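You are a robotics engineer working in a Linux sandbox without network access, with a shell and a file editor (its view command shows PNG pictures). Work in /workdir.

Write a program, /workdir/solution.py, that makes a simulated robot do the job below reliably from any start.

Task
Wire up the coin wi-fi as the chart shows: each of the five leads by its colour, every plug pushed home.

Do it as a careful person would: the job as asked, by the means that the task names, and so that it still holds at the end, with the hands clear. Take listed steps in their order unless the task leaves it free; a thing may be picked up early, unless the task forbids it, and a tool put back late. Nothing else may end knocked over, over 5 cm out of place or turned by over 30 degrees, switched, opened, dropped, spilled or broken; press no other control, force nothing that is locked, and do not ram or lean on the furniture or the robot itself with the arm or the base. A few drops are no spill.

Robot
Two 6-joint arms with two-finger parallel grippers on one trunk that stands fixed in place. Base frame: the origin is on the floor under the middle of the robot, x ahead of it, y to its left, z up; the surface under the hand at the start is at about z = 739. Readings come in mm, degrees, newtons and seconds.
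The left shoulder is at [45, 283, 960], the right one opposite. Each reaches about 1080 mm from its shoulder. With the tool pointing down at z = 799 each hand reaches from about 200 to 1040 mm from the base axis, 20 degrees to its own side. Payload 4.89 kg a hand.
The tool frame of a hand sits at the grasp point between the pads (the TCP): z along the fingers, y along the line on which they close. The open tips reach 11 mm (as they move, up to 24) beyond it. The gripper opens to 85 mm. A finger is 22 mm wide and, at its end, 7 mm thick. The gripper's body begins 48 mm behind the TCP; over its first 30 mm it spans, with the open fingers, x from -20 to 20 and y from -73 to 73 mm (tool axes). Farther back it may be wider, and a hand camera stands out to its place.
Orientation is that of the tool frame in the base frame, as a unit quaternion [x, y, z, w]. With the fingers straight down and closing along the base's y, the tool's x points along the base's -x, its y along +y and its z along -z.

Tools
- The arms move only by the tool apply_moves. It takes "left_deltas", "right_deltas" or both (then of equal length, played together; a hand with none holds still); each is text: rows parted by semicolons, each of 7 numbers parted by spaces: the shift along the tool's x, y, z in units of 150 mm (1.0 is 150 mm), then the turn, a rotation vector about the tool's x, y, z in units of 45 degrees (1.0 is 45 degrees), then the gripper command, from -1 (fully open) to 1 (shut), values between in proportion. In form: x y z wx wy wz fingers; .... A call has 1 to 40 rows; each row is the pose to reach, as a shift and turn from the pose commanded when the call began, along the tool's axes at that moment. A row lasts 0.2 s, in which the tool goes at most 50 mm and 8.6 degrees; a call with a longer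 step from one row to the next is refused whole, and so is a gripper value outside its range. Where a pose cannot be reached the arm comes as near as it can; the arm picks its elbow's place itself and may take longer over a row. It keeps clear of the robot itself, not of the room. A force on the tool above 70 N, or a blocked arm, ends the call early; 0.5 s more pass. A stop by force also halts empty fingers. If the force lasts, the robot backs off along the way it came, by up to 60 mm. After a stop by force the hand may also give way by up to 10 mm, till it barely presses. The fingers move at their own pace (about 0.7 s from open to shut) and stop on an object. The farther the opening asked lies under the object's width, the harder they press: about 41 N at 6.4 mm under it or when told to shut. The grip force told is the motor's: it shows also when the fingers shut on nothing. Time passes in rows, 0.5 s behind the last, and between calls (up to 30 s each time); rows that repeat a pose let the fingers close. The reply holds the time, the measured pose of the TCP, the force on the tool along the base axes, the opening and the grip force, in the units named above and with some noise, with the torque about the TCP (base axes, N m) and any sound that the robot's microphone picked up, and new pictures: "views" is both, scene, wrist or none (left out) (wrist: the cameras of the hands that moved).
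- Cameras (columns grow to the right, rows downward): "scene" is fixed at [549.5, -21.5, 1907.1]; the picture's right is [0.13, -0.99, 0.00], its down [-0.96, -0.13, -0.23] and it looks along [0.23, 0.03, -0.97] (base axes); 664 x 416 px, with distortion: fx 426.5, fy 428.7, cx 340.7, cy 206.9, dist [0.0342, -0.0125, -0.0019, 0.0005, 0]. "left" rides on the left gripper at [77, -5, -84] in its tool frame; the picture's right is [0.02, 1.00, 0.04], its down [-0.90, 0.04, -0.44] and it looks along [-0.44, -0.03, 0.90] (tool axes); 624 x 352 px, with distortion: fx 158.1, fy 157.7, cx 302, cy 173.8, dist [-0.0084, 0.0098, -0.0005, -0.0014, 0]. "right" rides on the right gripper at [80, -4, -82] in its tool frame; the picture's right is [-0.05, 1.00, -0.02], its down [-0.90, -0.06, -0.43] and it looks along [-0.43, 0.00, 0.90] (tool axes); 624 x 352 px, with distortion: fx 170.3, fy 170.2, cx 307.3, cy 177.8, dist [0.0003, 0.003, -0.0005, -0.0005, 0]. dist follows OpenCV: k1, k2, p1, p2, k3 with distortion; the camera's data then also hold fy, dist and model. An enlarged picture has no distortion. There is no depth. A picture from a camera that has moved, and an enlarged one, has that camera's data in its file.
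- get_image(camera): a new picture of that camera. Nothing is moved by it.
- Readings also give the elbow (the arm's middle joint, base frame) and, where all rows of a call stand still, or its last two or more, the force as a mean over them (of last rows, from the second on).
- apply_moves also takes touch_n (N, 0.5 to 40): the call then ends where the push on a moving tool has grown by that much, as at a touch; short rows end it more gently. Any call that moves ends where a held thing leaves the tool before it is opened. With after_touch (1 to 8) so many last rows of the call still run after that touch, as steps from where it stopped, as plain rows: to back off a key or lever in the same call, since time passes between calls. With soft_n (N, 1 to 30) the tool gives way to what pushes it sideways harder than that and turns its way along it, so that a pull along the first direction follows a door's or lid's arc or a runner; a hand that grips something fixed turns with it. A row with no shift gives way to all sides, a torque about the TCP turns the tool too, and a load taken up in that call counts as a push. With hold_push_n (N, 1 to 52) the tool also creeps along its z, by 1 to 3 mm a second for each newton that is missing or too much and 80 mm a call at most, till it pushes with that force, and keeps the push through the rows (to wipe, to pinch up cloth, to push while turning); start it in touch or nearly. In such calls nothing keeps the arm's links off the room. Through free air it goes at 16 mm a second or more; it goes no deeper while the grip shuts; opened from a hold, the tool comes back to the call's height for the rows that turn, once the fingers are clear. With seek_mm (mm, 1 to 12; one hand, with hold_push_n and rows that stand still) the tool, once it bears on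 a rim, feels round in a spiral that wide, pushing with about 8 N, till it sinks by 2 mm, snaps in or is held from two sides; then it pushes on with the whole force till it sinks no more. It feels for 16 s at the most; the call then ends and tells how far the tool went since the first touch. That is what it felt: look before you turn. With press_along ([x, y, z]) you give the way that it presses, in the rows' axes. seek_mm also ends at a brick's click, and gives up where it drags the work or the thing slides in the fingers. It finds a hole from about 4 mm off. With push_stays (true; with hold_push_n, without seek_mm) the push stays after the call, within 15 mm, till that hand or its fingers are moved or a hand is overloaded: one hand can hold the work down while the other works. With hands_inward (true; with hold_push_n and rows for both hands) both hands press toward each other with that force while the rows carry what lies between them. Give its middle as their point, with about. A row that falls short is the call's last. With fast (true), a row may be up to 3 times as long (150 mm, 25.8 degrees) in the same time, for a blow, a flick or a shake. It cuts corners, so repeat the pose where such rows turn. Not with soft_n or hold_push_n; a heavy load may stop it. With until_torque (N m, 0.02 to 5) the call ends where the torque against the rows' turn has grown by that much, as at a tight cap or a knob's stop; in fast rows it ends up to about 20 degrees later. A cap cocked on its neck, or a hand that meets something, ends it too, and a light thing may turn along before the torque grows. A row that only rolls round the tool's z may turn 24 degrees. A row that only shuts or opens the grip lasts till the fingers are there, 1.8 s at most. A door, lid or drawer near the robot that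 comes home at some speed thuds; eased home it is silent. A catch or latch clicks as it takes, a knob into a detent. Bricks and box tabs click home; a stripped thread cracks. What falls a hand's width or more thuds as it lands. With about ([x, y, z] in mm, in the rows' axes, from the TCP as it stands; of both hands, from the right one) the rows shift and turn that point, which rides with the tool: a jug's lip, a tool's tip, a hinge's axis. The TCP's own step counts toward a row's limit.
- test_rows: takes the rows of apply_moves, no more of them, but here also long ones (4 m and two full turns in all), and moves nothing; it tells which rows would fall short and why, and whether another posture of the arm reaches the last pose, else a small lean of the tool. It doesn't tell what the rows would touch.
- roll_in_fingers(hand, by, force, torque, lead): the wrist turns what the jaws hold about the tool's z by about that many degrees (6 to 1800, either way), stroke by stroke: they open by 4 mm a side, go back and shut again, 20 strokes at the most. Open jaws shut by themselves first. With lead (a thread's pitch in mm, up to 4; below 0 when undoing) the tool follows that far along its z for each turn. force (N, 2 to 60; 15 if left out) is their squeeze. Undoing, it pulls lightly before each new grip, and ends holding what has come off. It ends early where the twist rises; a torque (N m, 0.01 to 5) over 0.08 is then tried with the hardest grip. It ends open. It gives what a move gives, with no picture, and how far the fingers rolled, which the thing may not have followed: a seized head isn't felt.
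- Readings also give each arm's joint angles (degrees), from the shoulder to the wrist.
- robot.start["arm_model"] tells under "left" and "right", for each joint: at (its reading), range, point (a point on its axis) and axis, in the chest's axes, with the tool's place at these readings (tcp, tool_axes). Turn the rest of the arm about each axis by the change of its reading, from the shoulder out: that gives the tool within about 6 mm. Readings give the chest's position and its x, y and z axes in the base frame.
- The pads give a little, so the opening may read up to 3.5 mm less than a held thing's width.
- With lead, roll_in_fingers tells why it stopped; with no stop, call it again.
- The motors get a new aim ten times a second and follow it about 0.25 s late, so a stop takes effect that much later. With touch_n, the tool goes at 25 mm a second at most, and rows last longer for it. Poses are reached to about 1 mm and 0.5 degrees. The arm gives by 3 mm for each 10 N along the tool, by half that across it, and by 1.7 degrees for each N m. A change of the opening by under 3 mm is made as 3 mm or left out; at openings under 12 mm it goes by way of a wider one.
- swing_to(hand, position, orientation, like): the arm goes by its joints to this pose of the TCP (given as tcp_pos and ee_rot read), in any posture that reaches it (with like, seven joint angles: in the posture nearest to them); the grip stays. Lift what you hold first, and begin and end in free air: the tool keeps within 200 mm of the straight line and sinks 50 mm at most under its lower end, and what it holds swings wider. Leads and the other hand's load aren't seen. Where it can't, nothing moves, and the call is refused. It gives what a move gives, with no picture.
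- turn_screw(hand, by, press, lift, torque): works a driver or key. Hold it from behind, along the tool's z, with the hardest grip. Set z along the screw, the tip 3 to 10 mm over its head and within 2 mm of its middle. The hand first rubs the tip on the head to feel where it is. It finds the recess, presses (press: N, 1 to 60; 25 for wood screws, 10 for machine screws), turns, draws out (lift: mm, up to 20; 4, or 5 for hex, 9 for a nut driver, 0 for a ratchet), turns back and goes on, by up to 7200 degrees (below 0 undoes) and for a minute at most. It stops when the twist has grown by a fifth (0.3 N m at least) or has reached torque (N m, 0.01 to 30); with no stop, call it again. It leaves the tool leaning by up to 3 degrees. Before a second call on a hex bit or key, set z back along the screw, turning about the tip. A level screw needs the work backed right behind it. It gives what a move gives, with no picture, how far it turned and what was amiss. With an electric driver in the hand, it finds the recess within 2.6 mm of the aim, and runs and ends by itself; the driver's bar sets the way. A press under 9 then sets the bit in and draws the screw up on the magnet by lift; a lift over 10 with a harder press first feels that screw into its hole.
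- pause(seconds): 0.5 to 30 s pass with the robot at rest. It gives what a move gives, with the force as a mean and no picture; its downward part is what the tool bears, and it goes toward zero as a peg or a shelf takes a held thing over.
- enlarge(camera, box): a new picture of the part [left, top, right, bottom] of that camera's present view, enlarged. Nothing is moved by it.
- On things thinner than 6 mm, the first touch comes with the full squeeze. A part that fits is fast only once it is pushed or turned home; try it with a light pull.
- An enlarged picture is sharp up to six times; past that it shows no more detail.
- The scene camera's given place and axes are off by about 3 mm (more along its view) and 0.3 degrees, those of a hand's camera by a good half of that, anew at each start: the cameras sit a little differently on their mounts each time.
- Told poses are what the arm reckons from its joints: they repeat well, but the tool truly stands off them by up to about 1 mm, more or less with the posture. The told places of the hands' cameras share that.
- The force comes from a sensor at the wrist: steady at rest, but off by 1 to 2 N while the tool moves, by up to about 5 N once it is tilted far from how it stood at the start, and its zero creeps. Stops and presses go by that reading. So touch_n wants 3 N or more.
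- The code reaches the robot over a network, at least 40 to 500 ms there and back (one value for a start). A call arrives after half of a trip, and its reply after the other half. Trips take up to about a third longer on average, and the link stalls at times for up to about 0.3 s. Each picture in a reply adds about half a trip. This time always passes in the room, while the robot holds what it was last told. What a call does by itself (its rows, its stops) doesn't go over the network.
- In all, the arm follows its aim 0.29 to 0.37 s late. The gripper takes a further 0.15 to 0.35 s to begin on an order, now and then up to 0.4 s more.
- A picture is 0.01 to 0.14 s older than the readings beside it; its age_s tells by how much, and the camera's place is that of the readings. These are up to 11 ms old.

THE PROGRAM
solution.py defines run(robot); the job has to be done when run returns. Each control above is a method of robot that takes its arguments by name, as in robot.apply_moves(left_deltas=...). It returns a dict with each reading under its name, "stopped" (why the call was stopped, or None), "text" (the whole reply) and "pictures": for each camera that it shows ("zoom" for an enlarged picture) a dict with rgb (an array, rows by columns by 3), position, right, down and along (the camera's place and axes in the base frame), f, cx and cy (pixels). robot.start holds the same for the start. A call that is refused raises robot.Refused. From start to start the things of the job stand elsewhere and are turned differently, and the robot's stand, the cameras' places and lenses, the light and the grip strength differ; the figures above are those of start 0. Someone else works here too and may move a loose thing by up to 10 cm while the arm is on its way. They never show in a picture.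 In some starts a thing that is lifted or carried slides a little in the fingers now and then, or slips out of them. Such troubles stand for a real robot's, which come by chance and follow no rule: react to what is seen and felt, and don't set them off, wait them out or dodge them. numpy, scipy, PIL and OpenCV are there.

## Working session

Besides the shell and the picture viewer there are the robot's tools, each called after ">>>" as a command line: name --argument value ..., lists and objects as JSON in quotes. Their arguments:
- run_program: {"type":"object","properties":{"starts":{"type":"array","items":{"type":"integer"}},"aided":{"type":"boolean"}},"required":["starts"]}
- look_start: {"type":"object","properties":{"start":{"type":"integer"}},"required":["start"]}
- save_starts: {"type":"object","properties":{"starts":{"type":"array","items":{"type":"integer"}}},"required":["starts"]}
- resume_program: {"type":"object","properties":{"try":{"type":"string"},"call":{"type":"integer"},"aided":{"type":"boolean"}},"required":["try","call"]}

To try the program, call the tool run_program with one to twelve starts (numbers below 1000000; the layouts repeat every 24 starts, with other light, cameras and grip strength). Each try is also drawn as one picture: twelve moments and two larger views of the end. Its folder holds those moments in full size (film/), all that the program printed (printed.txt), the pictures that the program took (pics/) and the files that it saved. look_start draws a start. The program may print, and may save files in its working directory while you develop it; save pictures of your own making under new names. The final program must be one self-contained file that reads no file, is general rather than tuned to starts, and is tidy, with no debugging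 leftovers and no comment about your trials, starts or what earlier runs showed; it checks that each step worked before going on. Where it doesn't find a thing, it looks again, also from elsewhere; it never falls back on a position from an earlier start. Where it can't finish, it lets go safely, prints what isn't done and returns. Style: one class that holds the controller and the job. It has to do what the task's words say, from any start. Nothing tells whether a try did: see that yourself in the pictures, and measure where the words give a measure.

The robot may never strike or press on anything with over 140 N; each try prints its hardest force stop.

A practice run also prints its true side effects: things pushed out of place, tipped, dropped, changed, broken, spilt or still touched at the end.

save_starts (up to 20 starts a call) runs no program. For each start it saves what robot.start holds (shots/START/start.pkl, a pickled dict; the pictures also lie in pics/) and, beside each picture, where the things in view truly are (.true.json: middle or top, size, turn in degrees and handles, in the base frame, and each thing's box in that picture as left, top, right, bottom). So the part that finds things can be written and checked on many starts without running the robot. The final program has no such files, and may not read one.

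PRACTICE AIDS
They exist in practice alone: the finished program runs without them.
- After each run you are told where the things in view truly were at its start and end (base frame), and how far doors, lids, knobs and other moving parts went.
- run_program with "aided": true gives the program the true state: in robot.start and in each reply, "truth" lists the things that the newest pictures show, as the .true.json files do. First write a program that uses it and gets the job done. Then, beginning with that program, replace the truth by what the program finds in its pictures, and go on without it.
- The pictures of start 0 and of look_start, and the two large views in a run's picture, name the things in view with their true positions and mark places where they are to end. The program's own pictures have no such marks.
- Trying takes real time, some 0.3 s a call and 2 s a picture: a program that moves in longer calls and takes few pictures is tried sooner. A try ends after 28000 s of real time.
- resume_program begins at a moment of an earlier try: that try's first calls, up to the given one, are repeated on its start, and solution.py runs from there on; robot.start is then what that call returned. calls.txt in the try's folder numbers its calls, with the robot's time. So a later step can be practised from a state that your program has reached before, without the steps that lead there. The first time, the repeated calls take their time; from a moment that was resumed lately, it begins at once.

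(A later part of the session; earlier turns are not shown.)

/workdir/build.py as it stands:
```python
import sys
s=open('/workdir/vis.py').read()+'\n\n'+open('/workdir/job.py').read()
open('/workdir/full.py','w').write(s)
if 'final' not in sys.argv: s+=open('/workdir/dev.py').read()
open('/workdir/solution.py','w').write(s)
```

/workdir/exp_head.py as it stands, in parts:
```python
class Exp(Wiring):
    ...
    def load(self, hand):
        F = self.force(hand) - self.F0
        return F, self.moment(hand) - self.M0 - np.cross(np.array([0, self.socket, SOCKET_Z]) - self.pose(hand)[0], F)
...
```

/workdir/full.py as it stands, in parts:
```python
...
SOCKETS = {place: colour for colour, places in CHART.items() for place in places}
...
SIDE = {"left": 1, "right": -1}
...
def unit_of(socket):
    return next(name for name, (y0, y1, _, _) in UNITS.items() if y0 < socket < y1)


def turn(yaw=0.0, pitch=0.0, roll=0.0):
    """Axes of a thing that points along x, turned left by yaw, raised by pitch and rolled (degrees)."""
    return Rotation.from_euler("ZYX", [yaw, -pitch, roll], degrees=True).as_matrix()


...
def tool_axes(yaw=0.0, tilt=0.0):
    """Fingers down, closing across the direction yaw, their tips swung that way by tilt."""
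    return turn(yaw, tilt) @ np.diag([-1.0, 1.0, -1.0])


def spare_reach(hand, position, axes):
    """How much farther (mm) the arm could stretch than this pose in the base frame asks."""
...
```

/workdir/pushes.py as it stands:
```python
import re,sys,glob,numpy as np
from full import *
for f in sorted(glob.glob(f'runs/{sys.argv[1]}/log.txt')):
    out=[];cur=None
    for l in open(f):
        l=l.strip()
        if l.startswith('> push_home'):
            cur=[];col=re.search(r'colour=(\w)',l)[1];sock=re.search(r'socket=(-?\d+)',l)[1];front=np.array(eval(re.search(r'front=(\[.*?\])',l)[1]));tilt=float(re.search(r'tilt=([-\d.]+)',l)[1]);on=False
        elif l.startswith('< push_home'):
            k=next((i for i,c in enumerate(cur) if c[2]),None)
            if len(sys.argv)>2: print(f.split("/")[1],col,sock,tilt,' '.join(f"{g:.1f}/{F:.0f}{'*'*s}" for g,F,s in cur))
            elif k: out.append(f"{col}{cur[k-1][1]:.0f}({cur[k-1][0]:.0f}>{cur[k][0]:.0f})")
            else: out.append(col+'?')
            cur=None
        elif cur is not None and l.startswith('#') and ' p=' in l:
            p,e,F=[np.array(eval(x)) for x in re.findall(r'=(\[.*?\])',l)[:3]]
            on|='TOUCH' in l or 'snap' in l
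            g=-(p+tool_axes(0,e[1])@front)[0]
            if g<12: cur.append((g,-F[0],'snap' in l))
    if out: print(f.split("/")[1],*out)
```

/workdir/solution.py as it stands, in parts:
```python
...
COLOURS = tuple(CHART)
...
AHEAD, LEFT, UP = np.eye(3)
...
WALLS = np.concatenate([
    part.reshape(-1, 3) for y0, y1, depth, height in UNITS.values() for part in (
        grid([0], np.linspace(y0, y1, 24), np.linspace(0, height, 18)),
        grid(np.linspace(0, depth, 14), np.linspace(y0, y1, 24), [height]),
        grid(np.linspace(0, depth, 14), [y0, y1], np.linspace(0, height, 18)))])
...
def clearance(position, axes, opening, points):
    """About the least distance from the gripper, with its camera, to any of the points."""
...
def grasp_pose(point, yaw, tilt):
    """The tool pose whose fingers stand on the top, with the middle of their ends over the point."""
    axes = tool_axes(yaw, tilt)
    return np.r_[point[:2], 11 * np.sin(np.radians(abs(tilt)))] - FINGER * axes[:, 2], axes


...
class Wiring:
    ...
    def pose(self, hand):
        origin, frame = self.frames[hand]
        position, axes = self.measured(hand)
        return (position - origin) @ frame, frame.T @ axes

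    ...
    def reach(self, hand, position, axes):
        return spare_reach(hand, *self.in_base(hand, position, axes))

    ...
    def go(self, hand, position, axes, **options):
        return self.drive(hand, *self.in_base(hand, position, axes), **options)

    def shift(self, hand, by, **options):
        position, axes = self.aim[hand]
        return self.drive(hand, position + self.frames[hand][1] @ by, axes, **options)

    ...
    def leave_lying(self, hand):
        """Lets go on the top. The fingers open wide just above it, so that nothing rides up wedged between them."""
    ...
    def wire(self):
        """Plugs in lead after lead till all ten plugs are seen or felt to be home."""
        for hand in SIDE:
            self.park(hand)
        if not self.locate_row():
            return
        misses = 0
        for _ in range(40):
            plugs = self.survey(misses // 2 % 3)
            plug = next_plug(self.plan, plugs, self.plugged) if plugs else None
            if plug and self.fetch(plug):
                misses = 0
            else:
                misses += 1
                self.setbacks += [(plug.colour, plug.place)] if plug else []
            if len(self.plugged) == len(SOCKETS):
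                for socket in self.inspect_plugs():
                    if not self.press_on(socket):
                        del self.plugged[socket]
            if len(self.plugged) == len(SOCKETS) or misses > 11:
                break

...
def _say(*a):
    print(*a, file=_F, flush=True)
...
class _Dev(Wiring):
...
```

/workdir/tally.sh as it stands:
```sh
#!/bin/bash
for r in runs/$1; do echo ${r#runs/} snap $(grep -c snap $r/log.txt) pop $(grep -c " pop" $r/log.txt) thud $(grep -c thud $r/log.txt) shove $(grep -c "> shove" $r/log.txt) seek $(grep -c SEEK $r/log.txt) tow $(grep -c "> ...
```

```bash
cd /workdir && ls shots | tr '\n' ' '; cat > ranges.py <<'EOF'
import glob,json,numpy as np
from full import *
fr={}
for f in sorted(glob.glob('runs/0[12]*/log.txt')):
    l=open(f).read().splitlines()[-1]
    if l.startswith('frames'): fr[int(f.split('start')[1].split('/')[0])%24]=eval(l[7:])['scene']
P=[]
for k in sorted(fr):
    o,yaw=np.array(fr[k][0]),fr[k][1];A=turn(yaw)
    sp=[]
    for y in sorted(SOCKETS):
        t=25 if unit_of(y)=='timer' else 18
        ax=tool_axes(0,t);p=np.array([0,y,45])-ax@[-16,0,28]
        sp.append(max(spare_reach(h,o+A@p,A@ax) for h in SIDE))
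    pl=[]
    for f in glob.glob(f'shots/{k}/pics/*scene*.true.json')+glob.glob(f'shots/{k}/*scene*.true.json'):
        T=json.load(open(f));T=T['things'] if isinstance(T,dict) else T
        pl=[[*((np.array(t['centre'])-o)@A)[:2],(t['yaw']+90-yaw+180)%360-180] for t in T if 'plug' in t['name']]
    P+=pl
    print(k,o.round(),round(yaw,1),'robot in row frame',(-o@A)[:2].round(),'min spare',round(min(sp)),len(pl))
P=np.array(P);print(np.percentile(P,[0,1,5,50,95,99,100],axis=0).round().T)
EOF
python ranges.py
```

```text
0 1 10 100 101 102 103 104 105 106 107 108 109 11 110 111 112 113 114 115 116 117 118 119 12 13 14 15 16 17 18 19 2 20 21 22 23 3 4 5 6 7 8 9 0 [ 859. -163.  741.] -7.7 robot in row frame [-873.   46.] min spare 96 10
1 [869.  55. 744.] 11.7 robot in row frame [-862.  123.] min spare 113 10
2 [867. -90. 733.] 0.4 robot in row frame [-866.   95.] min spare 117 10
3 [885. -72. 734.] -6.9 robot in row frame [-887.  -36.] min spare 99 10
4 [862. -82. 733.] -0.7 robot in row frame [-863.   72.] min spare 123 10
5 [ 832. -270.  746.] -8.3 robot in row frame [-863.  147.] min spare 113 10
6 [ 894. -129.  746.] 9.0 robot in row frame [-863.  266.] min spare 100 10
7 [ 880. -146.  737.] -0.8 robot in row frame [-882.  134.] min spare 96 10
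8 [ 838. -294.  734.] -11.8 robot in row frame [-881.  115.] min spare 80 10
9 [878. -87. 747.] -10.1 robot in row frame [-880.  -69.] min spare 92 10
10 [869. -63. 745.] -2.2 robot in row frame [-870.   29.] min spare 123 10
11 [889. -99. 730.] 2.8 robot in row frame [-883.  143.] min spare 95 10
12 [877. -87. 739.] -2.2 robot in row frame [-880.   53.] min spare 105 10
13 [ 859. -205.  740.] -1.5 robot in row frame [-864.  183.] min spare 112 10
14 [ 885. -136.  740.] 6.8 robot in row frame [-863.  240.] min spare 107 10
15 [871. 100. 738.] 13.9 robot in row frame [-869.  111.] min spare 89 10
16 [892. -84. 734.] 10.0 robot in row frame [-864.  237.] min spare 106 10
17 [ 883. -109.  737.] -4.3 robot in row frame [-889.   42.] min spare 87 10
18 [ 813. -397.  739.] -13.9 robot in row frame [-885.  189.] min spare 79 10
19 [882. -55. 744.] -0.4 robot in row frame [-882.   48.] min spare 110 10
20 [ 901. -107.  740.] 8.3 robot in row frame [-876.  237.] min spare 85 10
21 [857. -74. 743.] -6.9 robot in row frame [-859.  -29.] min spare 123 10
22 [ 906. -160.  730.] 4.9 robot in row frame [-889.  237.] min spare 81 10
23 [896. -95. 741.] 4.0 robot in row frame [-887.  158.] min spare 92 10
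[[-246. -219. -180.  -87.  -29.   10.   34.]
 [-312. -277. -236.   72.  434.  491.  508.]
 [ -80.  -71.  -50.   -1.   43.   56.   76.]]
```

>>> run_program --starts '[1032,1033,1034,1035,1036,1037,1038,1039]'

```text
start 1032: the program ran to its end; ended at 805 s after 375 calls; force stops 0; side effects: none; picture: runs/027_start1032/film.png
truly, at the start (base frame, mm): red lead middle [671.0, 235.0, 742.0]; red plug middle [779.0, 286.0, 745.0], turned -77.0 degrees; red plug middle [764.0, 218.0, 745.0], turned -69.0 degrees; yellow lead middle [720.0, 73.0, 742.0]; yellow plug middle [812.0, 86.0, 745.0], turned -95.0 degrees; yellow plug middle [832.0, 50.0, 745.0], turned -86.0 degrees; black lead middle [683.0, -108.0, 745.0]; black plug middle [760.0, -29.0, 745.0], turned -55.0 degrees; black plug middle [776.0, -95.0, 746.0], turned -55.0 degrees; orange lead middle [655.0, -193.0, 744.0]; orange plug middle [765.0, -162.0, 746.0], turned -99.0 degrees; orange plug middle [748.0, -258.0, 745.0], turned -101.0 degrees; green lead middle [665.0, -290.0, 743.0]; green plug middle [776.0, -339.0, 745.0], turned -137.0 degrees; green plug middle [696.0, -392.0, 745.0], turned -129.0 degrees
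truly, at the end (base frame, mm): red lead middle [789.0, 143.0, 762.0]; red plug middle [895.0, 197.0, 784.0], turned -98.0 degrees; red plug middle [876.0, 63.0, 784.0], turned -98.0 degrees; yellow lead middle [795.0, 29.0, 767.0]; yellow plug middle [889.0, 146.0, 784.0], turned -96.0 degrees; yellow plug middle [855.0, -110.0, 784.0], turned -98.0 degrees; black lead middle [770.0, -67.0, 766.0]; black plug middle [870.0, 13.0, 784.0], turned -98.0 degrees; black plug middle [846.0, -160.0, 784.0], turned -98.0 degrees; orange lead middle [769.0, -152.0, 767.0]; orange plug middle [863.0, -36.0, 784.0], turned -97.0 degrees; orange plug middle [829.0, -289.0, 784.0], turned -98.0 degrees; green lead middle [735.0, -257.0, 761.0]; green plug middle [841.0, -210.0, 784.0], turned -98.0 degrees; green plug middle [824.0, -338.0, 784.0], turned -98.0 degrees
plugged 10 setbacks 0

start 1033: the program ran to its end; ended at 824 s after 394 calls; force stops 0; side effects: none; picture: runs/027_start1033/film.png
truly, at the start (base frame, mm): red lead middle [594.0, 431.0, 748.0]; red plug middle [700.0, 506.0, 751.0], turned -57.0 degrees; red plug middle [675.0, 402.0, 751.0], turned -51.0 degrees; yellow lead middle [663.0, 267.0, 748.0]; yellow plug middle [769.0, 327.0, 751.0], turned -84.0 degrees; yellow plug middle [763.0, 227.0, 751.0], turned -81.0 degrees; black lead middle [658.0, 87.0, 748.0]; black plug middle [740.0, 102.0, 751.0], turned -116.0 degrees; black plug middle [774.0, 60.0, 751.0], turned -86.0 degrees; orange lead middle [692.0, -60.0, 748.0]; orange plug middle [755.0, 34.0, 751.0], turned -52.0 degrees; orange plug middle [793.0, -33.0, 751.0], turned -62.0 degrees; green lead middle [667.0, -156.0, 749.0]; green plug middle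 [778.0, -183.0, 751.0], turned -107.0 degrees; green plug middle [729.0, -239.0, 751.0], turned -118.0 degrees
truly, at the end (base frame, mm): red lead middle [700.0, 329.0, 767.0]; red plug middle [783.0, 406.0, 789.0], turned -78.0 degrees; red plug middle [810.0, 274.0, 789.0], turned -78.0 degrees; yellow lead middle [745.0, 215.0, 773.0]; yellow plug middle [795.0, 357.0, 790.0], turned -78.0 degrees; yellow plug middle [848.0, 103.0, 790.0], turned -79.0 degrees; black lead middle [747.0, 122.0, 768.0]; black plug middle [820.0, 225.0, 790.0], turned -78.0 degrees; black plug middle [856.0, 54.0, 790.0], turned -79.0 degrees; orange lead middle [781.0, 36.0, 773.0]; orange plug middle [831.0, 176.0, 790.0], turned -78.0 degrees; orange plug middle [882.0, -73.0, 790.0], turned -78.0 degrees; green lead middle [784.0, -75.0, 768.0]; green plug middle [868.0, 5.0, 790.0], turned -78.0 degrees; green plug middle [894.0, -122.0, 790.0], turned -78.0 degrees
plugged 10 setbacks 0

start 1034: the program ran to its end; ended at 840 s after 417 calls; force stops 0; side effects: none; picture: runs/027_start1034/film.png
truly, at the start (base frame, mm): red lead middle [708.0, 379.0, 737.0]; red plug middle [830.0, 404.0, 740.0], turned -99.0 degrees; red plug middle [779.0, 291.0, 740.0], turned -112.0 degrees; yellow lead middle [625.0, 188.0, 737.0]; yellow plug middle [739.0, 220.0, 740.0], turned -106.0 degrees; yellow plug middle [708.0, 95.0, 740.0], turned -117.0 degrees; black lead middle [698.0, 14.0, 737.0]; black plug middle [808.0, 35.0, 740.0], turned -100.0 degrees; black plug middle [791.0, -33.0, 740.0], turned -93.0 degrees; orange lead middle [701.0, -161.0, 737.0]; orange plug middle [791.0, -155.0, 740.0], turned -126.0 degrees; orange plug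 middle [803.0, -217.0, 740.0], turned -113.0 degrees; green lead middle [689.0, -259.0, 738.0]; green plug middle [752.0, -166.0, 740.0], turned -68.0 degrees; green plug middle [812.0, -264.0, 740.0], turned -57.0 degrees
truly, at the end (base frame, mm): red lead middle [751.0, 203.0, 757.0]; red plug middle [849.0, 271.0, 778.0], turned -89.0 degrees; red plug middle [850.0, 136.0, 779.0], turned -90.0 degrees; yellow lead middle [773.0, 90.0, 766.0]; yellow plug middle [850.0, 221.0, 779.0], turned -89.0 degrees; yellow plug middle [852.0, -39.0, 779.0], turned -90.0 degrees; black lead middle [757.0, -2.0, 756.0]; black plug middle [850.0, 86.0, 779.0], turned -89.0 degrees; black plug middle [851.0, -89.0, 779.0], turned -90.0 degrees; orange lead middle [772.0, -92.0, 764.0]; orange plug middle [850.0, 36.0, 779.0], turned -89.0 degrees; orange plug middle [851.0, -219.0, 778.0], turned -91.0 degrees; green lead middle [754.0, -200.0, 758.0]; green plug middle [853.0, -139.0, 779.0], turned -90.0 degrees; green plug middle [854.0, -269.0, 779.0], turned -89.0 degrees
plugged 10 setbacks 0

start 1035: the program ran to its end; ended at 815 s after 391 calls; force stops 0; side effects: none; picture: runs/027_start1035/film.png
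truly, at the start (base frame, mm): red lead middle [706.0, 258.0, 739.0]; red plug middle [781.0, 357.0, 742.0], turned -62.0 degrees; red plug middle [818.0, 237.0, 742.0], turned -69.0 degrees; yellow lead middle [728.0, 67.0, 739.0]; yellow plug middle [816.0, 148.0, 742.0], turned -69.0 degrees; yellow plug middle [843.0, 13.0, 742.0], turned -95.0 degrees; black lead middle [741.0, 19.0, 740.0]; black plug middle [841.0, 107.0, 742.0], turned -66.0 degrees; black plug middle [839.0, -33.0, 742.0], turned -82.0 degrees; orange lead middle [710.0, -194.0, 739.0]; orange plug middle [811.0, -155.0, 742.0], turned -104.0 degrees; orange plug middle [802.0, -281.0, 742.0], turned -89.0 degrees; green lead middle [627.0, -179.0, 740.0]; green plug middle [731.0, -154.0, 742.0], turned -99.0 degrees; green plug middle [724.0, -182.0, 742.0], turned -65.0 degrees
truly, at the end (base frame, mm): red lead middle [810.0, 235.0, 760.0]; red plug middle [915.0, 289.0, 781.0], turned -97.0 degrees; red plug middle [899.0, 155.0, 781.0], turned -97.0 degrees; yellow lead middle [822.0, 118.0, 757.0]; yellow plug middle [911.0, 239.0, 781.0], turned -96.0 degrees; yellow plug middle [879.0, -19.0, 781.0], turned -97.0 degrees; black lead middle [790.0, 30.0, 758.0]; black plug middle [892.0, 105.0, 781.0], turned -97.0 degrees; black plug middle [871.0, -69.0, 781.0], turned -97.0 degrees; orange lead middle [793.0, -64.0, 762.0]; orange plug middle [886.0, 54.0, 781.0], turned -94.0 degrees; orange plug middle [855.0, -197.0, 781.0], turned -98.0 degrees; green lead middle [760.0, -171.0, 760.0]; green plug middle [867.0, -119.0, 781.0], turned -97.0 degrees; green plug middle [851.0, -248.0, 781.0], turned -97.0 degrees
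plugged 10 setbacks 0

start 1036: the program ran to its end; ended at 798 s after 398 calls; force stops 0; side effects: none; picture: runs/027_start1036/film.png
truly, at the start (base frame, mm): red lead middle [719.0, 379.0, 737.0]; red plug middle [823.0, 321.0, 740.0], turned -128.0 degrees; red plug middle [740.0, 277.0, 740.0], turned -146.0 degrees; yellow lead middle [677.0, 131.0, 737.0]; yellow plug middle [793.0, 172.0, 740.0], turned -82.0 degrees; yellow plug middle [767.0, 69.0, 740.0], turned -98.0 degrees; black lead middle [679.0, -86.0, 738.0]; black plug middle [729.0, 41.0, 740.0], turned -48.0 degrees; black plug middle [804.0, -136.0, 740.0], turned -87.0 degrees; orange lead middle [690.0, -127.0, 737.0]; orange plug middle [747.0, -34.0, 740.0], turned -84.0 degrees; orange plug middle [823.0, -187.0, 740.0], turned -100.0 degrees; green lead middle [714.0, -262.0, 737.0]; green plug middle [817.0, -264.0, 740.0], turned -123.0 degrees; green plug middle [800.0, -348.0, 740.0], turned -117.0 degrees
truly, at the end (base frame, mm): red lead middle [753.0, 216.0, 758.0]; red plug middle [851.0, 281.0, 779.0], turned -91.0 degrees; red plug middle [849.0, 147.0, 780.0], turned -92.0 degrees; yellow lead middle [772.0, 102.0, 766.0]; yellow plug middle [852.0, 231.0, 779.0], turned -90.0 degrees; yellow plug middle [849.0, -29.0, 780.0], turned -91.0 degrees; black lead middle [755.0, 9.0, 757.0]; black plug middle [849.0, 96.0, 779.0], turned -91.0 degrees; black plug middle [847.0, -79.0, 779.0], turned -91.0 degrees; orange lead middle [772.0, -82.0, 759.0]; orange plug middle [849.0, 46.0, 779.0], turned -91.0 degrees; orange plug middle [845.0, -209.0, 779.0], turned -91.0 degrees; green lead middle [748.0, -192.0, 758.0]; green plug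 middle [848.0, -129.0, 779.0], turned -91.0 degrees; green plug middle [847.0, -258.0, 779.0], turned -91.0 degrees
plugged 10 setbacks 0

start 1037: the program ran to its end; ended at 746 s after 370 calls; force stops 0; side effects: none; picture: runs/027_start1037/film.png
truly, at the start (base frame, mm): red lead middle [640.0, 87.0, 748.0]; red plug middle [717.0, 84.0, 751.0], turned -157.0 degrees; red plug middle [709.0, -37.0, 751.0], turned -142.0 degrees; yellow lead middle [694.0, -74.0, 750.0]; yellow plug middle [787.0, -50.0, 751.0], turned -120.0 degrees; yellow plug middle [800.0, -148.0, 751.0], turned -106.0 degrees; black lead middle [628.0, -202.0, 749.0]; black plug middle [742.0, -163.0, 751.0], turned -100.0 degrees; black plug middle [715.0, -280.0, 751.0], turned -109.0 degrees; orange lead middle [651.0, -278.0, 751.0]; orange plug middle [770.0, -310.0, 751.0], turned -99.0 degrees; orange plug middle [695.0, -359.0, 751.0], turned -138.0 degrees; green lead middle [626.0, -481.0, 748.0]; green plug middle [706.0, -403.0, 751.0], turned -73.0 degrees; green plug middle [747.0, -521.0, 751.0], turned -98.0 degrees
truly, at the end (base frame, mm): red lead middle [765.0, 33.0, 769.0]; red plug middle [871.0, 89.0, 790.0], turned -98.0 degrees; red plug middle [852.0, -45.0, 791.0], turned -98.0 degrees; yellow lead middle [773.0, -79.0, 769.0]; yellow plug middle [866.0, 39.0, 790.0], turned -98.0 degrees; yellow plug middle [829.0, -218.0, 790.0], turned -99.0 degrees; black lead middle [743.0, -179.0, 770.0]; black plug middle [845.0, -94.0, 790.0], turned -98.0 degrees; black plug middle [820.0, -267.0, 790.0], turned -99.0 degrees; orange lead middle [746.0, -258.0, 766.0]; orange plug middle [838.0, -144.0, 790.0], turned -97.0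 degrees; orange plug middle [801.0, -396.0, 790.0], turned -99.0 degrees; green lead middle [707.0, -369.0, 768.0]; green plug middle [814.0, -317.0, 790.0], turned -98.0 degrees; green plug middle [796.0, -445.0, 790.0], turned -98.0 degrees
plugged 10 setbacks 0

start 1038: the program ran to its end; ended at 913 s after 413 calls; force stops 0; side effects: none; picture: runs/027_start1038/film.png
truly, at the start (base frame, mm): red lead middle [598.0, 140.0, 749.0]; red plug middle [712.0, 176.0, 751.0], turned -90.0 degrees; red plug middle [686.0, 115.0, 752.0], turned -70.0 degrees; yellow lead middle [671.0, 87.0, 748.0]; yellow plug middle [760.0, 184.0, 751.0], turned -57.0 degrees; yellow plug middle [770.0, 76.0, 751.0], turned -64.0 degrees; black lead middle [699.0, -17.0, 748.0]; black plug middle [820.0, 26.0, 751.0], turned -85.0 degrees; black plug middle [781.0, -63.0, 751.0], turned -84.0 degrees; orange lead middle [765.0, -213.0, 748.0]; orange plug middle [852.0, -131.0, 751.0], turned -71.0 degrees; orange plug middle [877.0, -276.0, 751.0], turned -101.0 degrees; green lead middle [729.0, -306.0, 748.0]; green plug middle [880.0, -309.0, 751.0], turned -99.0 degrees; green plug middle [750.0, -393.0, 751.0], turned -117.0 degrees
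truly, at the end (base frame, mm): red lead middle [738.0, 144.0, 769.0]; red plug middle [823.0, 225.0, 790.0], turned -81.0 degrees; red plug middle [844.0, 92.0, 791.0], turned -81.0 degrees; yellow lead middle [776.0, 36.0, 776.0]; yellow plug middle [833.0, 176.0, 790.0], turned -80.0 degrees; yellow plug middle [874.0, -81.0, 790.0], turned -81.0 degrees; black lead middle [775.0, -60.0, 767.0]; black plug middle [852.0, 42.0, 790.0], turned -81.0 degrees; black plug middle [880.0, -131.0, 790.0], turned -81.0 degrees; orange lead middle [804.0, -142.0, 776.0]; orange plug middle [860.0, -7.0, 790.0], turned -81.0 degrees; orange plug middle [900.0, -259.0, 790.0], turned -81.0 degrees; green lead middle [802.0, -262.0, 770.0]; green plug middle [889.0, -180.0, 790.0], turned -81.0 degrees; green plug middle [910.0, -308.0, 790.0], turned -81.0 degrees
plugged 10 setbacks 0

start 1039: the program ran to its end; ended at 940 s after 416 calls; force stops 0; side effects: none; picture: runs/027_start1039/film.png
truly, at the start (base frame, mm): red lead middle [703.0, 225.0, 739.0]; red plug middle [727.0, 319.0, 742.0], turned -55.0 degrees; red plug middle [828.0, 266.0, 742.0], turned -54.0 degrees; yellow lead middle [750.0, -45.0, 739.0]; yellow plug middle [806.0, 8.0, 742.0], turned -80.0 degrees; yellow plug middle [862.0, 3.0, 742.0], turned -39.0 degrees; black lead middle [652.0, -179.0, 741.0]; black plug middle [704.0, -98.0, 743.0], turned -58.0 degrees; black plug middle [749.0, -120.0, 743.0], turned -43.0 degrees; orange lead middle [730.0, -201.0, 740.0]; orange plug middle [841.0, -180.0, 742.0], turned -100.0 degrees; orange plug middle [821.0, -232.0, 742.0], turned -79.0 degrees; green lead middle [719.0, -291.0, 739.0]; green plug middle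 [825.0, -204.0, 742.0], turned -69.0 degrees; green plug middle [810.0, -328.0, 742.0], turned -63.0 degrees
truly, at the end (base frame, mm): red lead middle [774.0, 149.0, 760.0]; red plug middle [872.0, 215.0, 781.0], turned -91.0 degrees; red plug middle [870.0, 80.0, 781.0], turned -91.0 degrees; yellow lead middle [795.0, 38.0, 764.0]; yellow plug middle [873.0, 165.0, 781.0], turned -90.0 degrees; yellow plug middle [870.0, -95.0, 781.0], turned -91.0 degrees; black lead middle [775.0, -58.0, 758.0]; black plug middle [869.0, 30.0, 780.0], turned -91.0 degrees; black plug middle [867.0, -145.0, 781.0], turned -91.0 degrees; orange lead middle [788.0, -147.0, 768.0]; orange plug middle [869.0, -20.0, 781.0], turned -91.0 degrees; orange plug middle [865.0, -275.0, 781.0], turned -92.0 degrees; green lead middle [768.0, -258.0, 759.0]; green plug middle [868.0, -195.0, 781.0], turned -91.0 degrees; green plug middle [866.0, -325.0, 781.0], turned -91.0 degrees
plugged 10 setbacks 0
```

```bash
cd /workdir; ./tally.sh '027*'; python pushes.py '027_*' v | awk '{for(i=5;i<=NF;i++) if($i ~ /\*/) printf "%s %s | ", $i, $(i+1)} END{print ""}' | cut -c1-900
```

```text
027_start1032 snap 10 pop 0 thud 0 shove 0 seek 0 tow 1 putdown 0 press 0 plugged 10 setbacks 0
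027_start1033 snap 10 pop 0 thud 0 shove 0 seek 0 tow 2 putdown 0 press 0 plugged 10 setbacks 0
027_start1034 snap 10 pop 0 thud 0 shove 0 seek 0 tow 3 putdown 0 press 0 plugged 10 setbacks 0
027_start1035 snap 10 pop 0 thud 0 shove 0 seek 0 tow 2 putdown 0 press 0 plugged 10 setbacks 0
027_start1036 snap 10 pop 0 thud 0 shove 1 seek 0 tow 1 putdown 0 press 0 plugged 10 setbacks 0
027_start1037 snap 10 pop 0 thud 0 shove 0 seek 0 tow 1 putdown 0 press 0 plugged 10 setbacks 0
027_start1038 snap 10 pop 0 thud 0 shove 0 seek 0 tow 3 putdown 0 press 0 plugged 10 setbacks 0
027_start1039 snap 10 pop 0 thud 0 shove 0 seek 0 tow 3 putdown 0 press 0 plugged 10 setbacks 0
-0.3/10* -0.3/21 | 1.2/24* 0.5/30 | -0.3/18* -1.0/27 | -0.8/13* -1.0/22 | 0.3/12* 0.2/22 | -0.0/14* -0.1/24 | 0.9/11* -0.6/15 | -0.9/15* -0.9/24 | 0.2/12* -0.1/22 | -0.6/18* -1.2/28 | -1.4/17* -1.4/29 | -1.0/11* -2.0/18 | -1.5/20* -2.0/29 | 0.2/11* -0.9/16 | -1.6/15* -3.1/21 | -0.5/10* -0.9/19 | -2.2/14* -3.3/22 | -0.4/18* -1.4/24 | -0.9/14* -2.0/23 | -2.5/20* -3.0/30 | -1.7/15* -2.4/23 | -0.8/16* -1.2/24 | -0.9/15* -0.9/26 | 0.7/16* -0.3/21 | -0.4/19* -0.4/27 | -0.6/15* -0.6/25 | 0.6/17* -0.6/27 | -0.9/17* -2.1/25 | -0.0/15* -0.1/26 | -2.3/15* -2.4/24 | -0.6/11* -1.5/20 | -0.7/17* -1.0/26 | 0.7/10* 0.6/23 | 0.3/15* 0.3/27 | -1.7/10* -1.8/22 | 1.0/10* -0.1/15 | 0.6/10* -0.7/15 | -2.3/17* -2.3/29 | -0.1/16* -0.2/28 | -2.5/19* -3.0/30 | -0.1/13* -0.1/21 | 0.2/15* 0.1/23 | 0.7/13* 0.3/23 | 0.4/16* 0.1/26 | -0.3/16* -0.9/26 | 1.3/10* 0.0/15 | -0.8/13* -0.8/26 | -1.9/11* -2.6/24 | -0.2/9* -1.
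```

```bash
cd /workdir && cat > scramble.py <<'EOF'


_plug_in, _next = _Dev.plug_in, next_plug
_todo = [6]
_rng = []
def next_plug(plan, plugs, plugged):
    if _todo[0] > 0:
        if not _rng: _rng.append(np.random.default_rng(int(abs(plugs[0].score * 1e6))))
        return plugs[_rng[0].integers(len(plugs))]
    return _next(plan, plugs, plugged)
def _scramble(self, hand, plug, tilt):
    if _todo[0] <= 0:
        return _plug_in(self, hand, plug, tilt)
    _todo[0] -= 1
    r = _rng[0]
    position, axes = self.pose(hand)
    self.go(hand, position - 40 * axes[:, 2], axes, step=10, touch_n=8)
    for _ in range(200):
        place = plug.place + r.uniform(50, 120) * turn(r.uniform(-180, 180))[:, 0]
        yaw = np.clip(plug.yaw + r.uniform(-60, 60), -95, 95)
        p, A = grasp_pose(place - 16 * turn(yaw)[:, 0], yaw, tilt)
        if -225 < place[0] < -14 and self.reach(hand, p, A) > 20 and clearance(p, A, 30, WALLS) > 4: break
    self.go(hand, p + 40 * UP, A, step=10, touch_n=8)
    self.shift(hand, -42 * UP, step=3, touch_n=4)
    self.leave_lying(hand)
    self.setbacks.clear(); self.tows = dict.fromkeys(COLOURS, 0)
    _say("SCRAMBLED", _todo[0])
    return True
_Dev.plug_in = _scramble
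EOF
python build.py; sed -i 's/for _ in range(40):/for _ in range(48):/' solution.py; cat scramble.py >> solution.py
```

```text
(no output)
```

>>> run_program --starts '[200,201,202,203,204,205,206,207]' --aided true

```text
start 200: the program ran to its end; ended at 1214 s after 583 calls; force stops 0; side effects: none; picture: runs/028_start200/film.png
truly, at the start (base frame, mm): red lead middle [758.0, 151.0, 736.0]; red plug middle [836.0, 205.0, 739.0], turned -102.0 degrees; red plug middle [878.0, 121.0, 739.0], turned -81.0 degrees; yellow lead middle [715.0, 34.0, 736.0]; yellow plug middle [813.0, 26.0, 739.0], turned -153.0 degrees; yellow plug middle [753.0, -102.0, 739.0], turned -152.0 degrees; black lead middle [623.0, -210.0, 738.0]; black plug middle [735.0, -167.0, 739.0], turned -114.0 degrees; black plug middle [705.0, -302.0, 740.0], turned -107.0 degrees; orange lead middle [684.0, -276.0, 736.0]; orange plug middle [796.0, -270.0, 739.0], turned -92.0 degrees; orange plug middle [768.0, -328.0, 739.0], turned -88.0 degrees; green lead middle [549.0, -408.0, 736.0]; green plug middle [651.0, -363.0, 739.0], turned -84.0 degrees; green plug middle [655.0, -461.0, 739.0], turned -93.0 degrees
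truly, at the end (base frame, mm): red lead middle [791.0, 9.0, 756.0]; red plug middle [900.0, 61.0, 778.0], turned -102.0 degrees; red plug middle [872.0, -71.0, 778.0], turned -102.0 degrees; yellow lead middle [790.0, -101.0, 765.0]; yellow plug middle [838.0, -243.0, 778.0], turned -102.0 degrees; yellow plug middle [892.0, 11.0, 778.0], turned -101.0 degrees; black lead middle [753.0, -190.0, 756.0]; black plug middle [862.0, -120.0, 778.0], turned -102.0 degrees; black plug middle [826.0, -292.0, 778.0], turned -102.0 degrees; orange lead middle [749.0, -279.0, 763.0]; orange plug middle [852.0, -170.0, 778.0], turned -100.0 degrees; orange plug middle [800.0, -418.0, 778.0], turned -103.0 degrees; green lead middle [707.0, -388.0, 758.0]; green plug middle [818.0, -341.0, 779.0], turned -101.0 degrees; green plug middle [791.0, -468.0, 778.0], turned -102.0 degrees
plugged 10 setbacks 0

start 201: the program ran to its end; ended at 1217 s after 531 calls; force stops 0; side effects: none; picture: runs/028_start201/film.png
truly, at the start (base frame, mm): red lead middle [685.0, 225.0, 751.0]; red plug middle [752.0, 329.0, 754.0], turned -65.0 degrees; red plug middle [806.0, 189.0, 754.0], turned -67.0 degrees; yellow lead middle [715.0, 35.0, 753.0]; yellow plug middle [799.0, 115.0, 755.0], turned -70.0 degrees; yellow plug middle [829.0, 19.0, 754.0], turned -74.0 degrees; black lead middle [741.0, 49.0, 752.0]; black plug middle [858.0, 60.0, 754.0], turned -110.0 degrees; black plug middle [814.0, -38.0, 754.0], turned -111.0 degrees; orange lead middle [738.0, -73.0, 754.0]; orange plug middle [860.0, -33.0, 755.0], turned -101.0 degrees; orange plug middle [796.0, -193.0, 754.0], turned -129.0 degrees; green lead middle [628.0, -206.0, 751.0];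 green plug middle [746.0, -211.0, 754.0], turned -121.0 degrees; green plug middle [671.0, -329.0, 754.0], turned -140.0 degrees
truly, at the end (base frame, mm): red lead middle [820.0, 225.0, 771.0]; red plug middle [927.0, 270.0, 793.0], turned -100.0 degrees; red plug middle [903.0, 137.0, 793.0], turned -100.0 degrees; yellow lead middle [821.0, 106.0, 777.0]; yellow plug middle [920.0, 221.0, 793.0], turned -100.0 degrees; yellow plug middle [875.0, -35.0, 793.0], turned -101.0 degrees; black lead middle [788.0, 17.0, 770.0]; black plug middle [894.0, 88.0, 793.0], turned -100.0 degrees; black plug middle [864.0, -84.0, 793.0], turned -100.0 degrees; orange lead middle [787.0, -72.0, 779.0]; orange plug middle [886.0, 39.0, 793.0], turned -99.0 degrees; orange plug middle [842.0, -212.0, 793.0], turned -101.0 degrees; green lead middle [750.0, -175.0, 772.0]; green plug middle [857.0, -134.0, 793.0], turned -100.0 degrees; green plug middle [835.0, -262.0, 793.0], turned -100.0 degrees
plugged 10 setbacks 0

start 202: the program ran to its end; ended at 1509 s after 641 calls; force stops 0; side effects: none; picture: runs/028_start202/film.png
truly, at the start (base frame, mm): red lead middle [705.0, 168.0, 751.0]; red plug middle [748.0, 243.0, 751.0], turned -62.0 degrees; red plug middle [802.0, 236.0, 751.0], turned -34.0 degrees; yellow lead middle [696.0, 119.0, 752.0]; yellow plug middle [837.0, 134.0, 751.0], turned -90.0 degrees; yellow plug middle [737.0, 48.0, 753.0], turned -100.0 degrees; black lead middle [698.0, 39.0, 749.0]; black plug middle [795.0, 91.0, 751.0], turned -78.0 degrees; black plug middle [804.0, 4.0, 751.0], turned -84.0 degrees; orange lead middle [683.0, -107.0, 749.0]; orange plug middle [781.0, -86.0, 751.0], turned -108.0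 degrees; orange plug middle [785.0, -152.0, 751.0], turned -106.0 degrees; green lead middle [611.0, -152.0, 750.0]; green plug middle [729.0, -99.0, 751.0], turned -86.0 degrees; green plug middle [696.0, -199.0, 751.0], turned -72.0 degrees
truly, at the end (base frame, mm): red lead middle [787.0, 193.0, 778.0]; red plug middle [868.0, 296.0, 790.0], turned -91.0 degrees; red plug middle [863.0, 162.0, 790.0], turned -93.0 degrees; yellow lead middle [795.0, 111.0, 775.0]; yellow plug middle [868.0, 246.0, 790.0], turned -91.0 degrees; yellow plug middle [858.0, -13.0, 790.0], turned -94.0 degrees; black lead middle [781.0, 55.0, 766.0]; black plug middle [861.0, 112.0, 790.0], turned -93.0 degrees; black plug middle [854.0, -62.0, 790.0], turned -94.0 degrees; orange lead middle [787.0, -70.0, 768.0]; orange plug middle [849.0, -193.0, 790.0], turned -92.0 degrees; orange plug middle [859.0, 61.0, 790.0], turned -91.0 degrees; green lead middle [757.0, -156.0, 768.0]; green plug middle [854.0, -113.0, 790.0], turned -92.0 degrees; green plug middle [848.0, -242.0, 790.0], turned -95.0 degrees
plugged 10 setbacks 2

start 203: the program ran to its end; ended at 1639 s after 665 calls; force stops 0; side effects: none; picture: runs/028_start203/film.png
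truly, at the start (base frame, mm): red lead middle [717.0, 276.0, 733.0]; red plug middle [813.0, 337.0, 736.0], turned -84.0 degrees; red plug middle [815.0, 263.0, 736.0], turned -51.0 degrees; yellow lead middle [713.0, 74.0, 733.0]; yellow plug middle [794.0, 130.0, 736.0], turned -91.0 degrees; yellow plug middle [837.0, 52.0, 736.0], turned -80.0 degrees; black lead middle [743.0, -57.0, 733.0]; black plug middle [822.0, 26.0, 736.0], turned -76.0 degrees; black plug middle [864.0, -106.0, 736.0], turned -90.0 degrees; orange lead middle [726.0, -172.0, 733.0]; orange plug middle [843.0, -181.0, 736.0], turned -128.0 degrees; orange plug middle [792.0, -248.0, 736.0], turned -104.0 degrees; green lead middle [690.0, -162.0, 734.0]; green plug middle [812.0, -185.0, 736.0], turned -136.0 degrees; green plug middle [675.0, -305.0, 736.0], turned -167.0 degrees
truly, at the end (base frame, mm): red lead middle [765.0, 190.0, 754.0]; red plug middle [859.0, 259.0, 775.0], turned -87.0 degrees; red plug middle [866.0, 124.0, 775.0], turned -87.0 degrees; yellow lead middle [792.0, 75.0, 759.0]; yellow plug middle [863.0, 208.0, 775.0], turned -87.0 degrees; yellow plug middle [876.0, -51.0, 775.0], turned -88.0 degrees; black lead middle [779.0, -18.0, 753.0]; black plug middle [868.0, 74.0, 775.0], turned -87.0 degrees; black plug middle [877.0, -101.0, 775.0], turned -88.0 degrees; orange lead middle [797.0, -107.0, 762.0]; orange plug middle [870.0, 24.0, 775.0], turned -87.0 degrees; orange plug middle [883.0, -231.0, 774.0], turned -87.0 degrees; green lead middle [785.0, -221.0, 753.0]; green plug middle [881.0, -151.0, 775.0], turned -87.0 degrees; green plug middle [887.0, -281.0, 775.0], turned -87.0 degrees
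plugged 10 setbacks 0

start 204: the program ran to its end; ended at 1670 s after 657 calls; force stops 0; side effects: none; picture: runs/028_start204/film.png
truly, at the start (base frame, mm): red lead middle [634.0, 149.0, 743.0]; red plug middle [694.0, 239.0, 745.0], turned -59.0 degrees; red plug middle [751.0, 158.0, 745.0], turned -81.0 degrees; yellow lead middle [702.0, 142.0, 742.0]; yellow plug middle [794.0, 212.0, 745.0], turned -79.0 degrees; yellow plug middle [813.0, 114.0, 745.0], turned -79.0 degrees; black lead middle [757.0, 36.0, 742.0]; black plug middle [855.0, 75.0, 745.0], turned -106.0 degrees; black plug middle [856.0, -51.0, 745.0], turned -114.0 degrees; orange lead middle [654.0, -139.0, 743.0]; orange plug middle [752.0, -94.0, 745.0], turned -85.0 degrees; orange plug middle [757.0, -155.0, 745.0], turned -75.0 degrees; green lead middle [657.0, -188.0, 742.0]; green plug middle [783.0, -134.0, 745.0], turned -89.0 degrees; green plug middle [729.0, -280.0, 745.0], turned -113.0 degrees
truly, at the end (base frame, mm): red lead middle [794.0, 205.0, 767.0]; red plug middle [873.0, 141.0, 784.0], turned -92.0 degrees; red plug middle [878.0, 275.0, 784.0], turned -92.0 degrees; yellow lead middle [797.0, 96.0, 764.0]; yellow plug middle [878.0, 225.0, 784.0], turned -92.0 degrees; yellow plug middle [868.0, -34.0, 784.0], turned -93.0 degrees; black lead middle [777.0, -2.0, 760.0]; black plug middle [871.0, 90.0, 784.0], turned -92.0 degrees; black plug middle [864.0, -84.0, 784.0], turned -92.0 degrees; orange lead middle [784.0, -84.0, 773.0]; orange plug middle [869.0, 41.0, 783.0], turned -93.0 degrees; orange plug middle [859.0, -214.0, 784.0], turned -93.0 degrees; green lead middle [762.0, -196.0, 762.0]; green plug middle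 [864.0, -135.0, 784.0], turned -92.0 degrees; green plug middle [859.0, -264.0, 784.0], turned -92.0 degrees
plugged 10 setbacks 0

start 205: the program ran to its end; ended at 1227 s after 586 calls; force stops 0; side effects: none; picture: runs/028_start205/film.png
truly, at the start (base frame, mm): red lead middle [752.0, 276.0, 743.0]; red plug middle [864.0, 303.0, 746.0], turned -114.0 degrees; red plug middle [807.0, 148.0, 746.0], turned -142.0 degrees; yellow lead middle [674.0, 70.0, 743.0]; yellow plug middle [776.0, 115.0, 746.0], turned -103.0 degrees; yellow plug middle [770.0, -23.0, 746.0], turned -117.0 degrees; black lead middle [620.0, -212.0, 744.0]; black plug middle [710.0, -163.0, 746.0], turned -91.0 degrees; black plug middle [734.0, -250.0, 746.0], turned -90.0 degrees; orange lead middle [695.0, -272.0, 743.0]; orange plug middle [756.0, -218.0, 746.0], turned -92.0 degrees; orange plug middle [824.0, -269.0, 746.0], turned -74.0 degrees; green lead middle [616.0, -389.0, 743.0]; green plug middle [716.0, -359.0, 746.0], turned -109.0 degrees; green plug middle [713.0, -478.0, 746.0], turned -111.0 degrees
truly, at the end (base frame, mm): red lead middle [755.0, 91.0, 764.0]; red plug middle [854.0, 156.0, 785.0], turned -91.0 degrees; red plug middle [851.0, 22.0, 785.0], turned -92.0 degrees; yellow lead middle [774.0, -22.0, 768.0]; yellow plug middle [855.0, 106.0, 785.0], turned -91.0 degrees; yellow plug middle [848.0, -154.0, 785.0], turned -91.0 degrees; black lead middle [754.0, -115.0, 763.0]; black plug middle [850.0, -29.0, 785.0], turned -91.0 degrees; black plug middle [845.0, -203.0, 785.0], turned -92.0 degrees; orange lead middle [767.0, -204.0, 773.0]; orange plug middle [848.0, -79.0, 785.0], turned -91.0 degrees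; orange plug middle [842.0, -333.0, 785.0], turned -92.0 degrees; green lead middle [745.0, -316.0, 763.0]; green plug middle [846.0, -254.0, 785.0], turned -91.0 degrees; green plug middle [843.0, -383.0, 785.0], turned -91.0 degrees
plugged 10 setbacks 2

start 206: the program ran to its end; ended at 1389 s after 595 calls; force stops 0; side effects: none; picture: runs/028_start206/film.png
truly, at the start (base frame, mm): red lead middle [633.0, 309.0, 743.0]; red plug middle [755.0, 337.0, 746.0], turned -95.0 degrees; red plug middle [708.0, 236.0, 746.0], turned -93.0 degrees; yellow lead middle [639.0, -45.0, 745.0]; yellow plug middle [667.0, 64.0, 746.0], turned -49.0 degrees; yellow plug middle [771.0, -25.0, 746.0], turned -63.0 degrees; black lead middle [719.0, -46.0, 744.0]; black plug middle [820.0, 26.0, 746.0], turned -103.0 degrees; black plug middle [798.0, -72.0, 746.0], turned -103.0 degrees; orange lead middle [703.0, -161.0, 745.0]; orange plug middle [782.0, -107.0, 746.0], turned -101.0 degrees; orange plug middle [822.0, -229.0, 746.0], turned -112.0 degrees; green lead middle [743.0, -415.0, 743.0]; green plug middle [784.0, -318.0, 746.0], turned -27.0 degrees; green plug middle [820.0, -342.0, 746.0], turned -28.0 degrees
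truly, at the end (base frame, mm): red lead middle [739.0, 146.0, 764.0]; red plug middle [828.0, 220.0, 784.0], turned -83.0 degrees; red plug middle [844.0, 86.0, 786.0], turned -85.0 degrees; yellow lead middle [776.0, 32.0, 763.0]; yellow plug middle [836.0, 170.0, 785.0], turned -83.0 degrees; yellow plug middle [867.0, -87.0, 785.0], turned -84.0 degrees; black lead middle [777.0, -80.0, 762.0]; black plug middle [850.0, 36.0, 785.0], turned -83.0 degrees; black plug middle [871.0, -137.0, 785.0], turned -84.0 degrees; orange lead middle [795.0, -151.0, 767.0]; orange plug middle [856.0, -13.0, 785.0], turned -83.0 degrees; orange plug middle [886.0, -266.0, 785.0], turned -84.0 degrees; green lead middle [788.0, -260.0, 763.0]; green plug middle [879.0, -187.0, 785.0], turned -83.0 degrees; green plug middle [894.0, -316.0, 785.0], turned -83.0 degrees
plugged 10 setbacks 0

start 207: the program ran to its end; ended at 1242 s after 528 calls; force stops 0; side effects: none; picture: runs/028_start207/film.png
truly, at the start (base frame, mm): red lead middle [661.0, 564.0, 739.0]; red plug middle [776.0, 570.0, 742.0], turned -119.0 degrees; red plug middle [707.0, 440.0, 742.0], turned -143.0 degrees; yellow lead middle [625.0, 330.0, 739.0]; yellow plug middle [734.0, 311.0, 742.0], turned -124.0 degrees; yellow plug middle [687.0, 230.0, 742.0], turned -127.0 degrees; black lead middle [634.0, 129.0, 739.0]; black plug middle [720.0, 201.0, 742.0], turned -69.0 degrees; black plug middle [737.0, 139.0, 742.0], turned -60.0 degrees; orange lead middle [720.0, 11.0, 739.0]; orange plug middle [768.0, 121.0, 742.0], turned -45.0 degrees; orange plug middle [851.0, -53.0, 742.0], turned -102.0 degrees; green lead middle [720.0, 1.0, 740.0]; green plug middle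 [836.0, 52.0, 742.0], turned -98.0 degrees; green plug middle [797.0, -106.0, 742.0], turned -123.0 degrees
truly, at the end (base frame, mm): red lead middle [694.0, 359.0, 758.0]; red plug middle [772.0, 447.0, 781.0], turned -76.0 degrees; red plug middle [805.0, 316.0, 781.0], turned -76.0 degrees; yellow lead middle [742.0, 255.0, 765.0]; yellow plug middle [786.0, 399.0, 781.0], turned -76.0 degrees; yellow plug middle [849.0, 147.0, 781.0], turned -77.0 degrees; black lead middle [747.0, 161.0, 760.0]; black plug middle [817.0, 268.0, 781.0], turned -76.0 degrees; black plug middle [859.0, 98.0, 781.0], turned -76.0 degrees; orange lead middle [784.0, 78.0, 764.0]; orange plug middle [829.0, 219.0, 781.0], turned -76.0 degrees; orange plug middle [890.0, -28.0, 781.0], turned -77.0 degrees; green lead middle [792.0, -39.0, 760.0]; green plug middle [873.0, 50.0, 781.0], turned -76.0 degrees; green plug middle [904.0, -76.0, 781.0], turned -76.0 degrees
plugged 10 setbacks 0
```

```bash
cd /workdir; ./tally.sh '028*'
```

```text
028_start200 snap 10 pop 0 thud 0 shove 0 seek 0 tow 4 putdown 0 press 0 plugged 10 setbacks 0
028_start201 snap 10 pop 0 thud 0 shove 0 seek 0 tow 2 putdown 0 press 0 plugged 10 setbacks 0
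028_start202 snap 10 pop 0 thud 0 shove 0 seek 0 tow 6 putdown 0 press 0 plugged 10 setbacks 2
028_start203 snap 10 pop 0 thud 0 shove 0 seek 0 tow 8 putdown 0 press 0 plugged 10 setbacks 0
028_start204 snap 10 pop 0 thud 0 shove 0 seek 0 tow 8 putdown 0 press 0 plugged 10 setbacks 0
028_start205 snap 10 pop 0 thud 0 shove 0 seek 0 tow 3 putdown 0 press 0 plugged 10 setbacks 2
028_start206 snap 10 pop 0 thud 0 shove 1 seek 0 tow 4 putdown 0 press 0 plugged 10 setbacks 0
028_start207 snap 10 pop 0 thud 0 shove 0 seek 0 tow 2 putdown 0 press 0 plugged 10 setbacks 0
```

```bash
cd /workdir; ls runs | tail -3; tail -5 solution.py; for r in runs/028*; do grep -c SCRAMBLED $r/log.txt; done | tr '\n' ' '; python summ.py -b runs/028_start202 runs/028_start205 | cut -c1-160
```

```text
028_start205
028_start206
028_start207
    self.leave_lying(hand)
    self.setbacks.clear(); self.tows = dict.fromkeys(COLOURS, 0)
    _say("SCRAMBLED", _todo[0])
    return True
_Dev.plug_in = _scramble
6 6 6 6 6 6 6 6 == runs/028_start202
#27 y50 (-121,105,-8) .98 w14.7 TOUCH@fetch
#50 y50 (-66,143,15) .98 TOW w3.20
#73 y310 (-70,186,8) .96 wNone FAIL
#90 b0 (-62,63,8) .91 w12.0 TOUCH@fetch
#112 y310 (-72,182,0) .96 wNone FAIL
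#129 o125 (-70,-31,-15) .99 w12.0 TOUCH@fetch
#152 y310 (-72,186,8) .96 w15.2 TOUCH@fetch
#175 b0 (-74,127,38) .78 w12.0 TOUCH@fetch
#476 g-50 (-24,32,8) .86 TOW wNone FAIL
#493 g-50 (-24,36,8) .88 TOW wNone FAIL
   > survey [1]
#509 o-130 (-35,66,8) .82 TOW w2.10
#562 g-50 (-88,78,90) .82 TOW w2.80 TOUCH@tow
#585 g-50 (-67,-95,22) .76 TOW w3.20
  home 3.0 2.0 3.0 2.5 0.5 -0.5 -0.2 -1.2 -0.8 -0.8
== runs/028_start205
#27 b175 (-136,36,0) .93 w11.9 TOUCH@fetch
#50 o125 (-88,-16,0) .98 w11.9 TOUCH@fetch
#73 g-180 (-127,-284,-22) .91 TOW w2.60
#96 o125 (-142,103,30) .94 w11.9 TOUCH@fetch
#119 r225 (-51,337,-52) .90 w11.9 TOUCH@fetch
#141 o-130 (-31,-60,0) .99 w11.9 TOUCH@fetch
#163 g-50 (-127,-159,-8) .90 w14.9 TOUCH@fetch
#281 o-130 (-103,-69,0) .98 wNone FAIL
#298 o-130 (-103,-69,0) .98 wNone FAIL
   > survey [1]
#314 o-130 (-98,-76,0) .00 TOW w2.30
#530 o125 (-123,46,52) .85 TOW w2.30
  home 1.2 0.5 1.0 0.2 1.5 0.5 0.2 0.5 1.0 0.8
```

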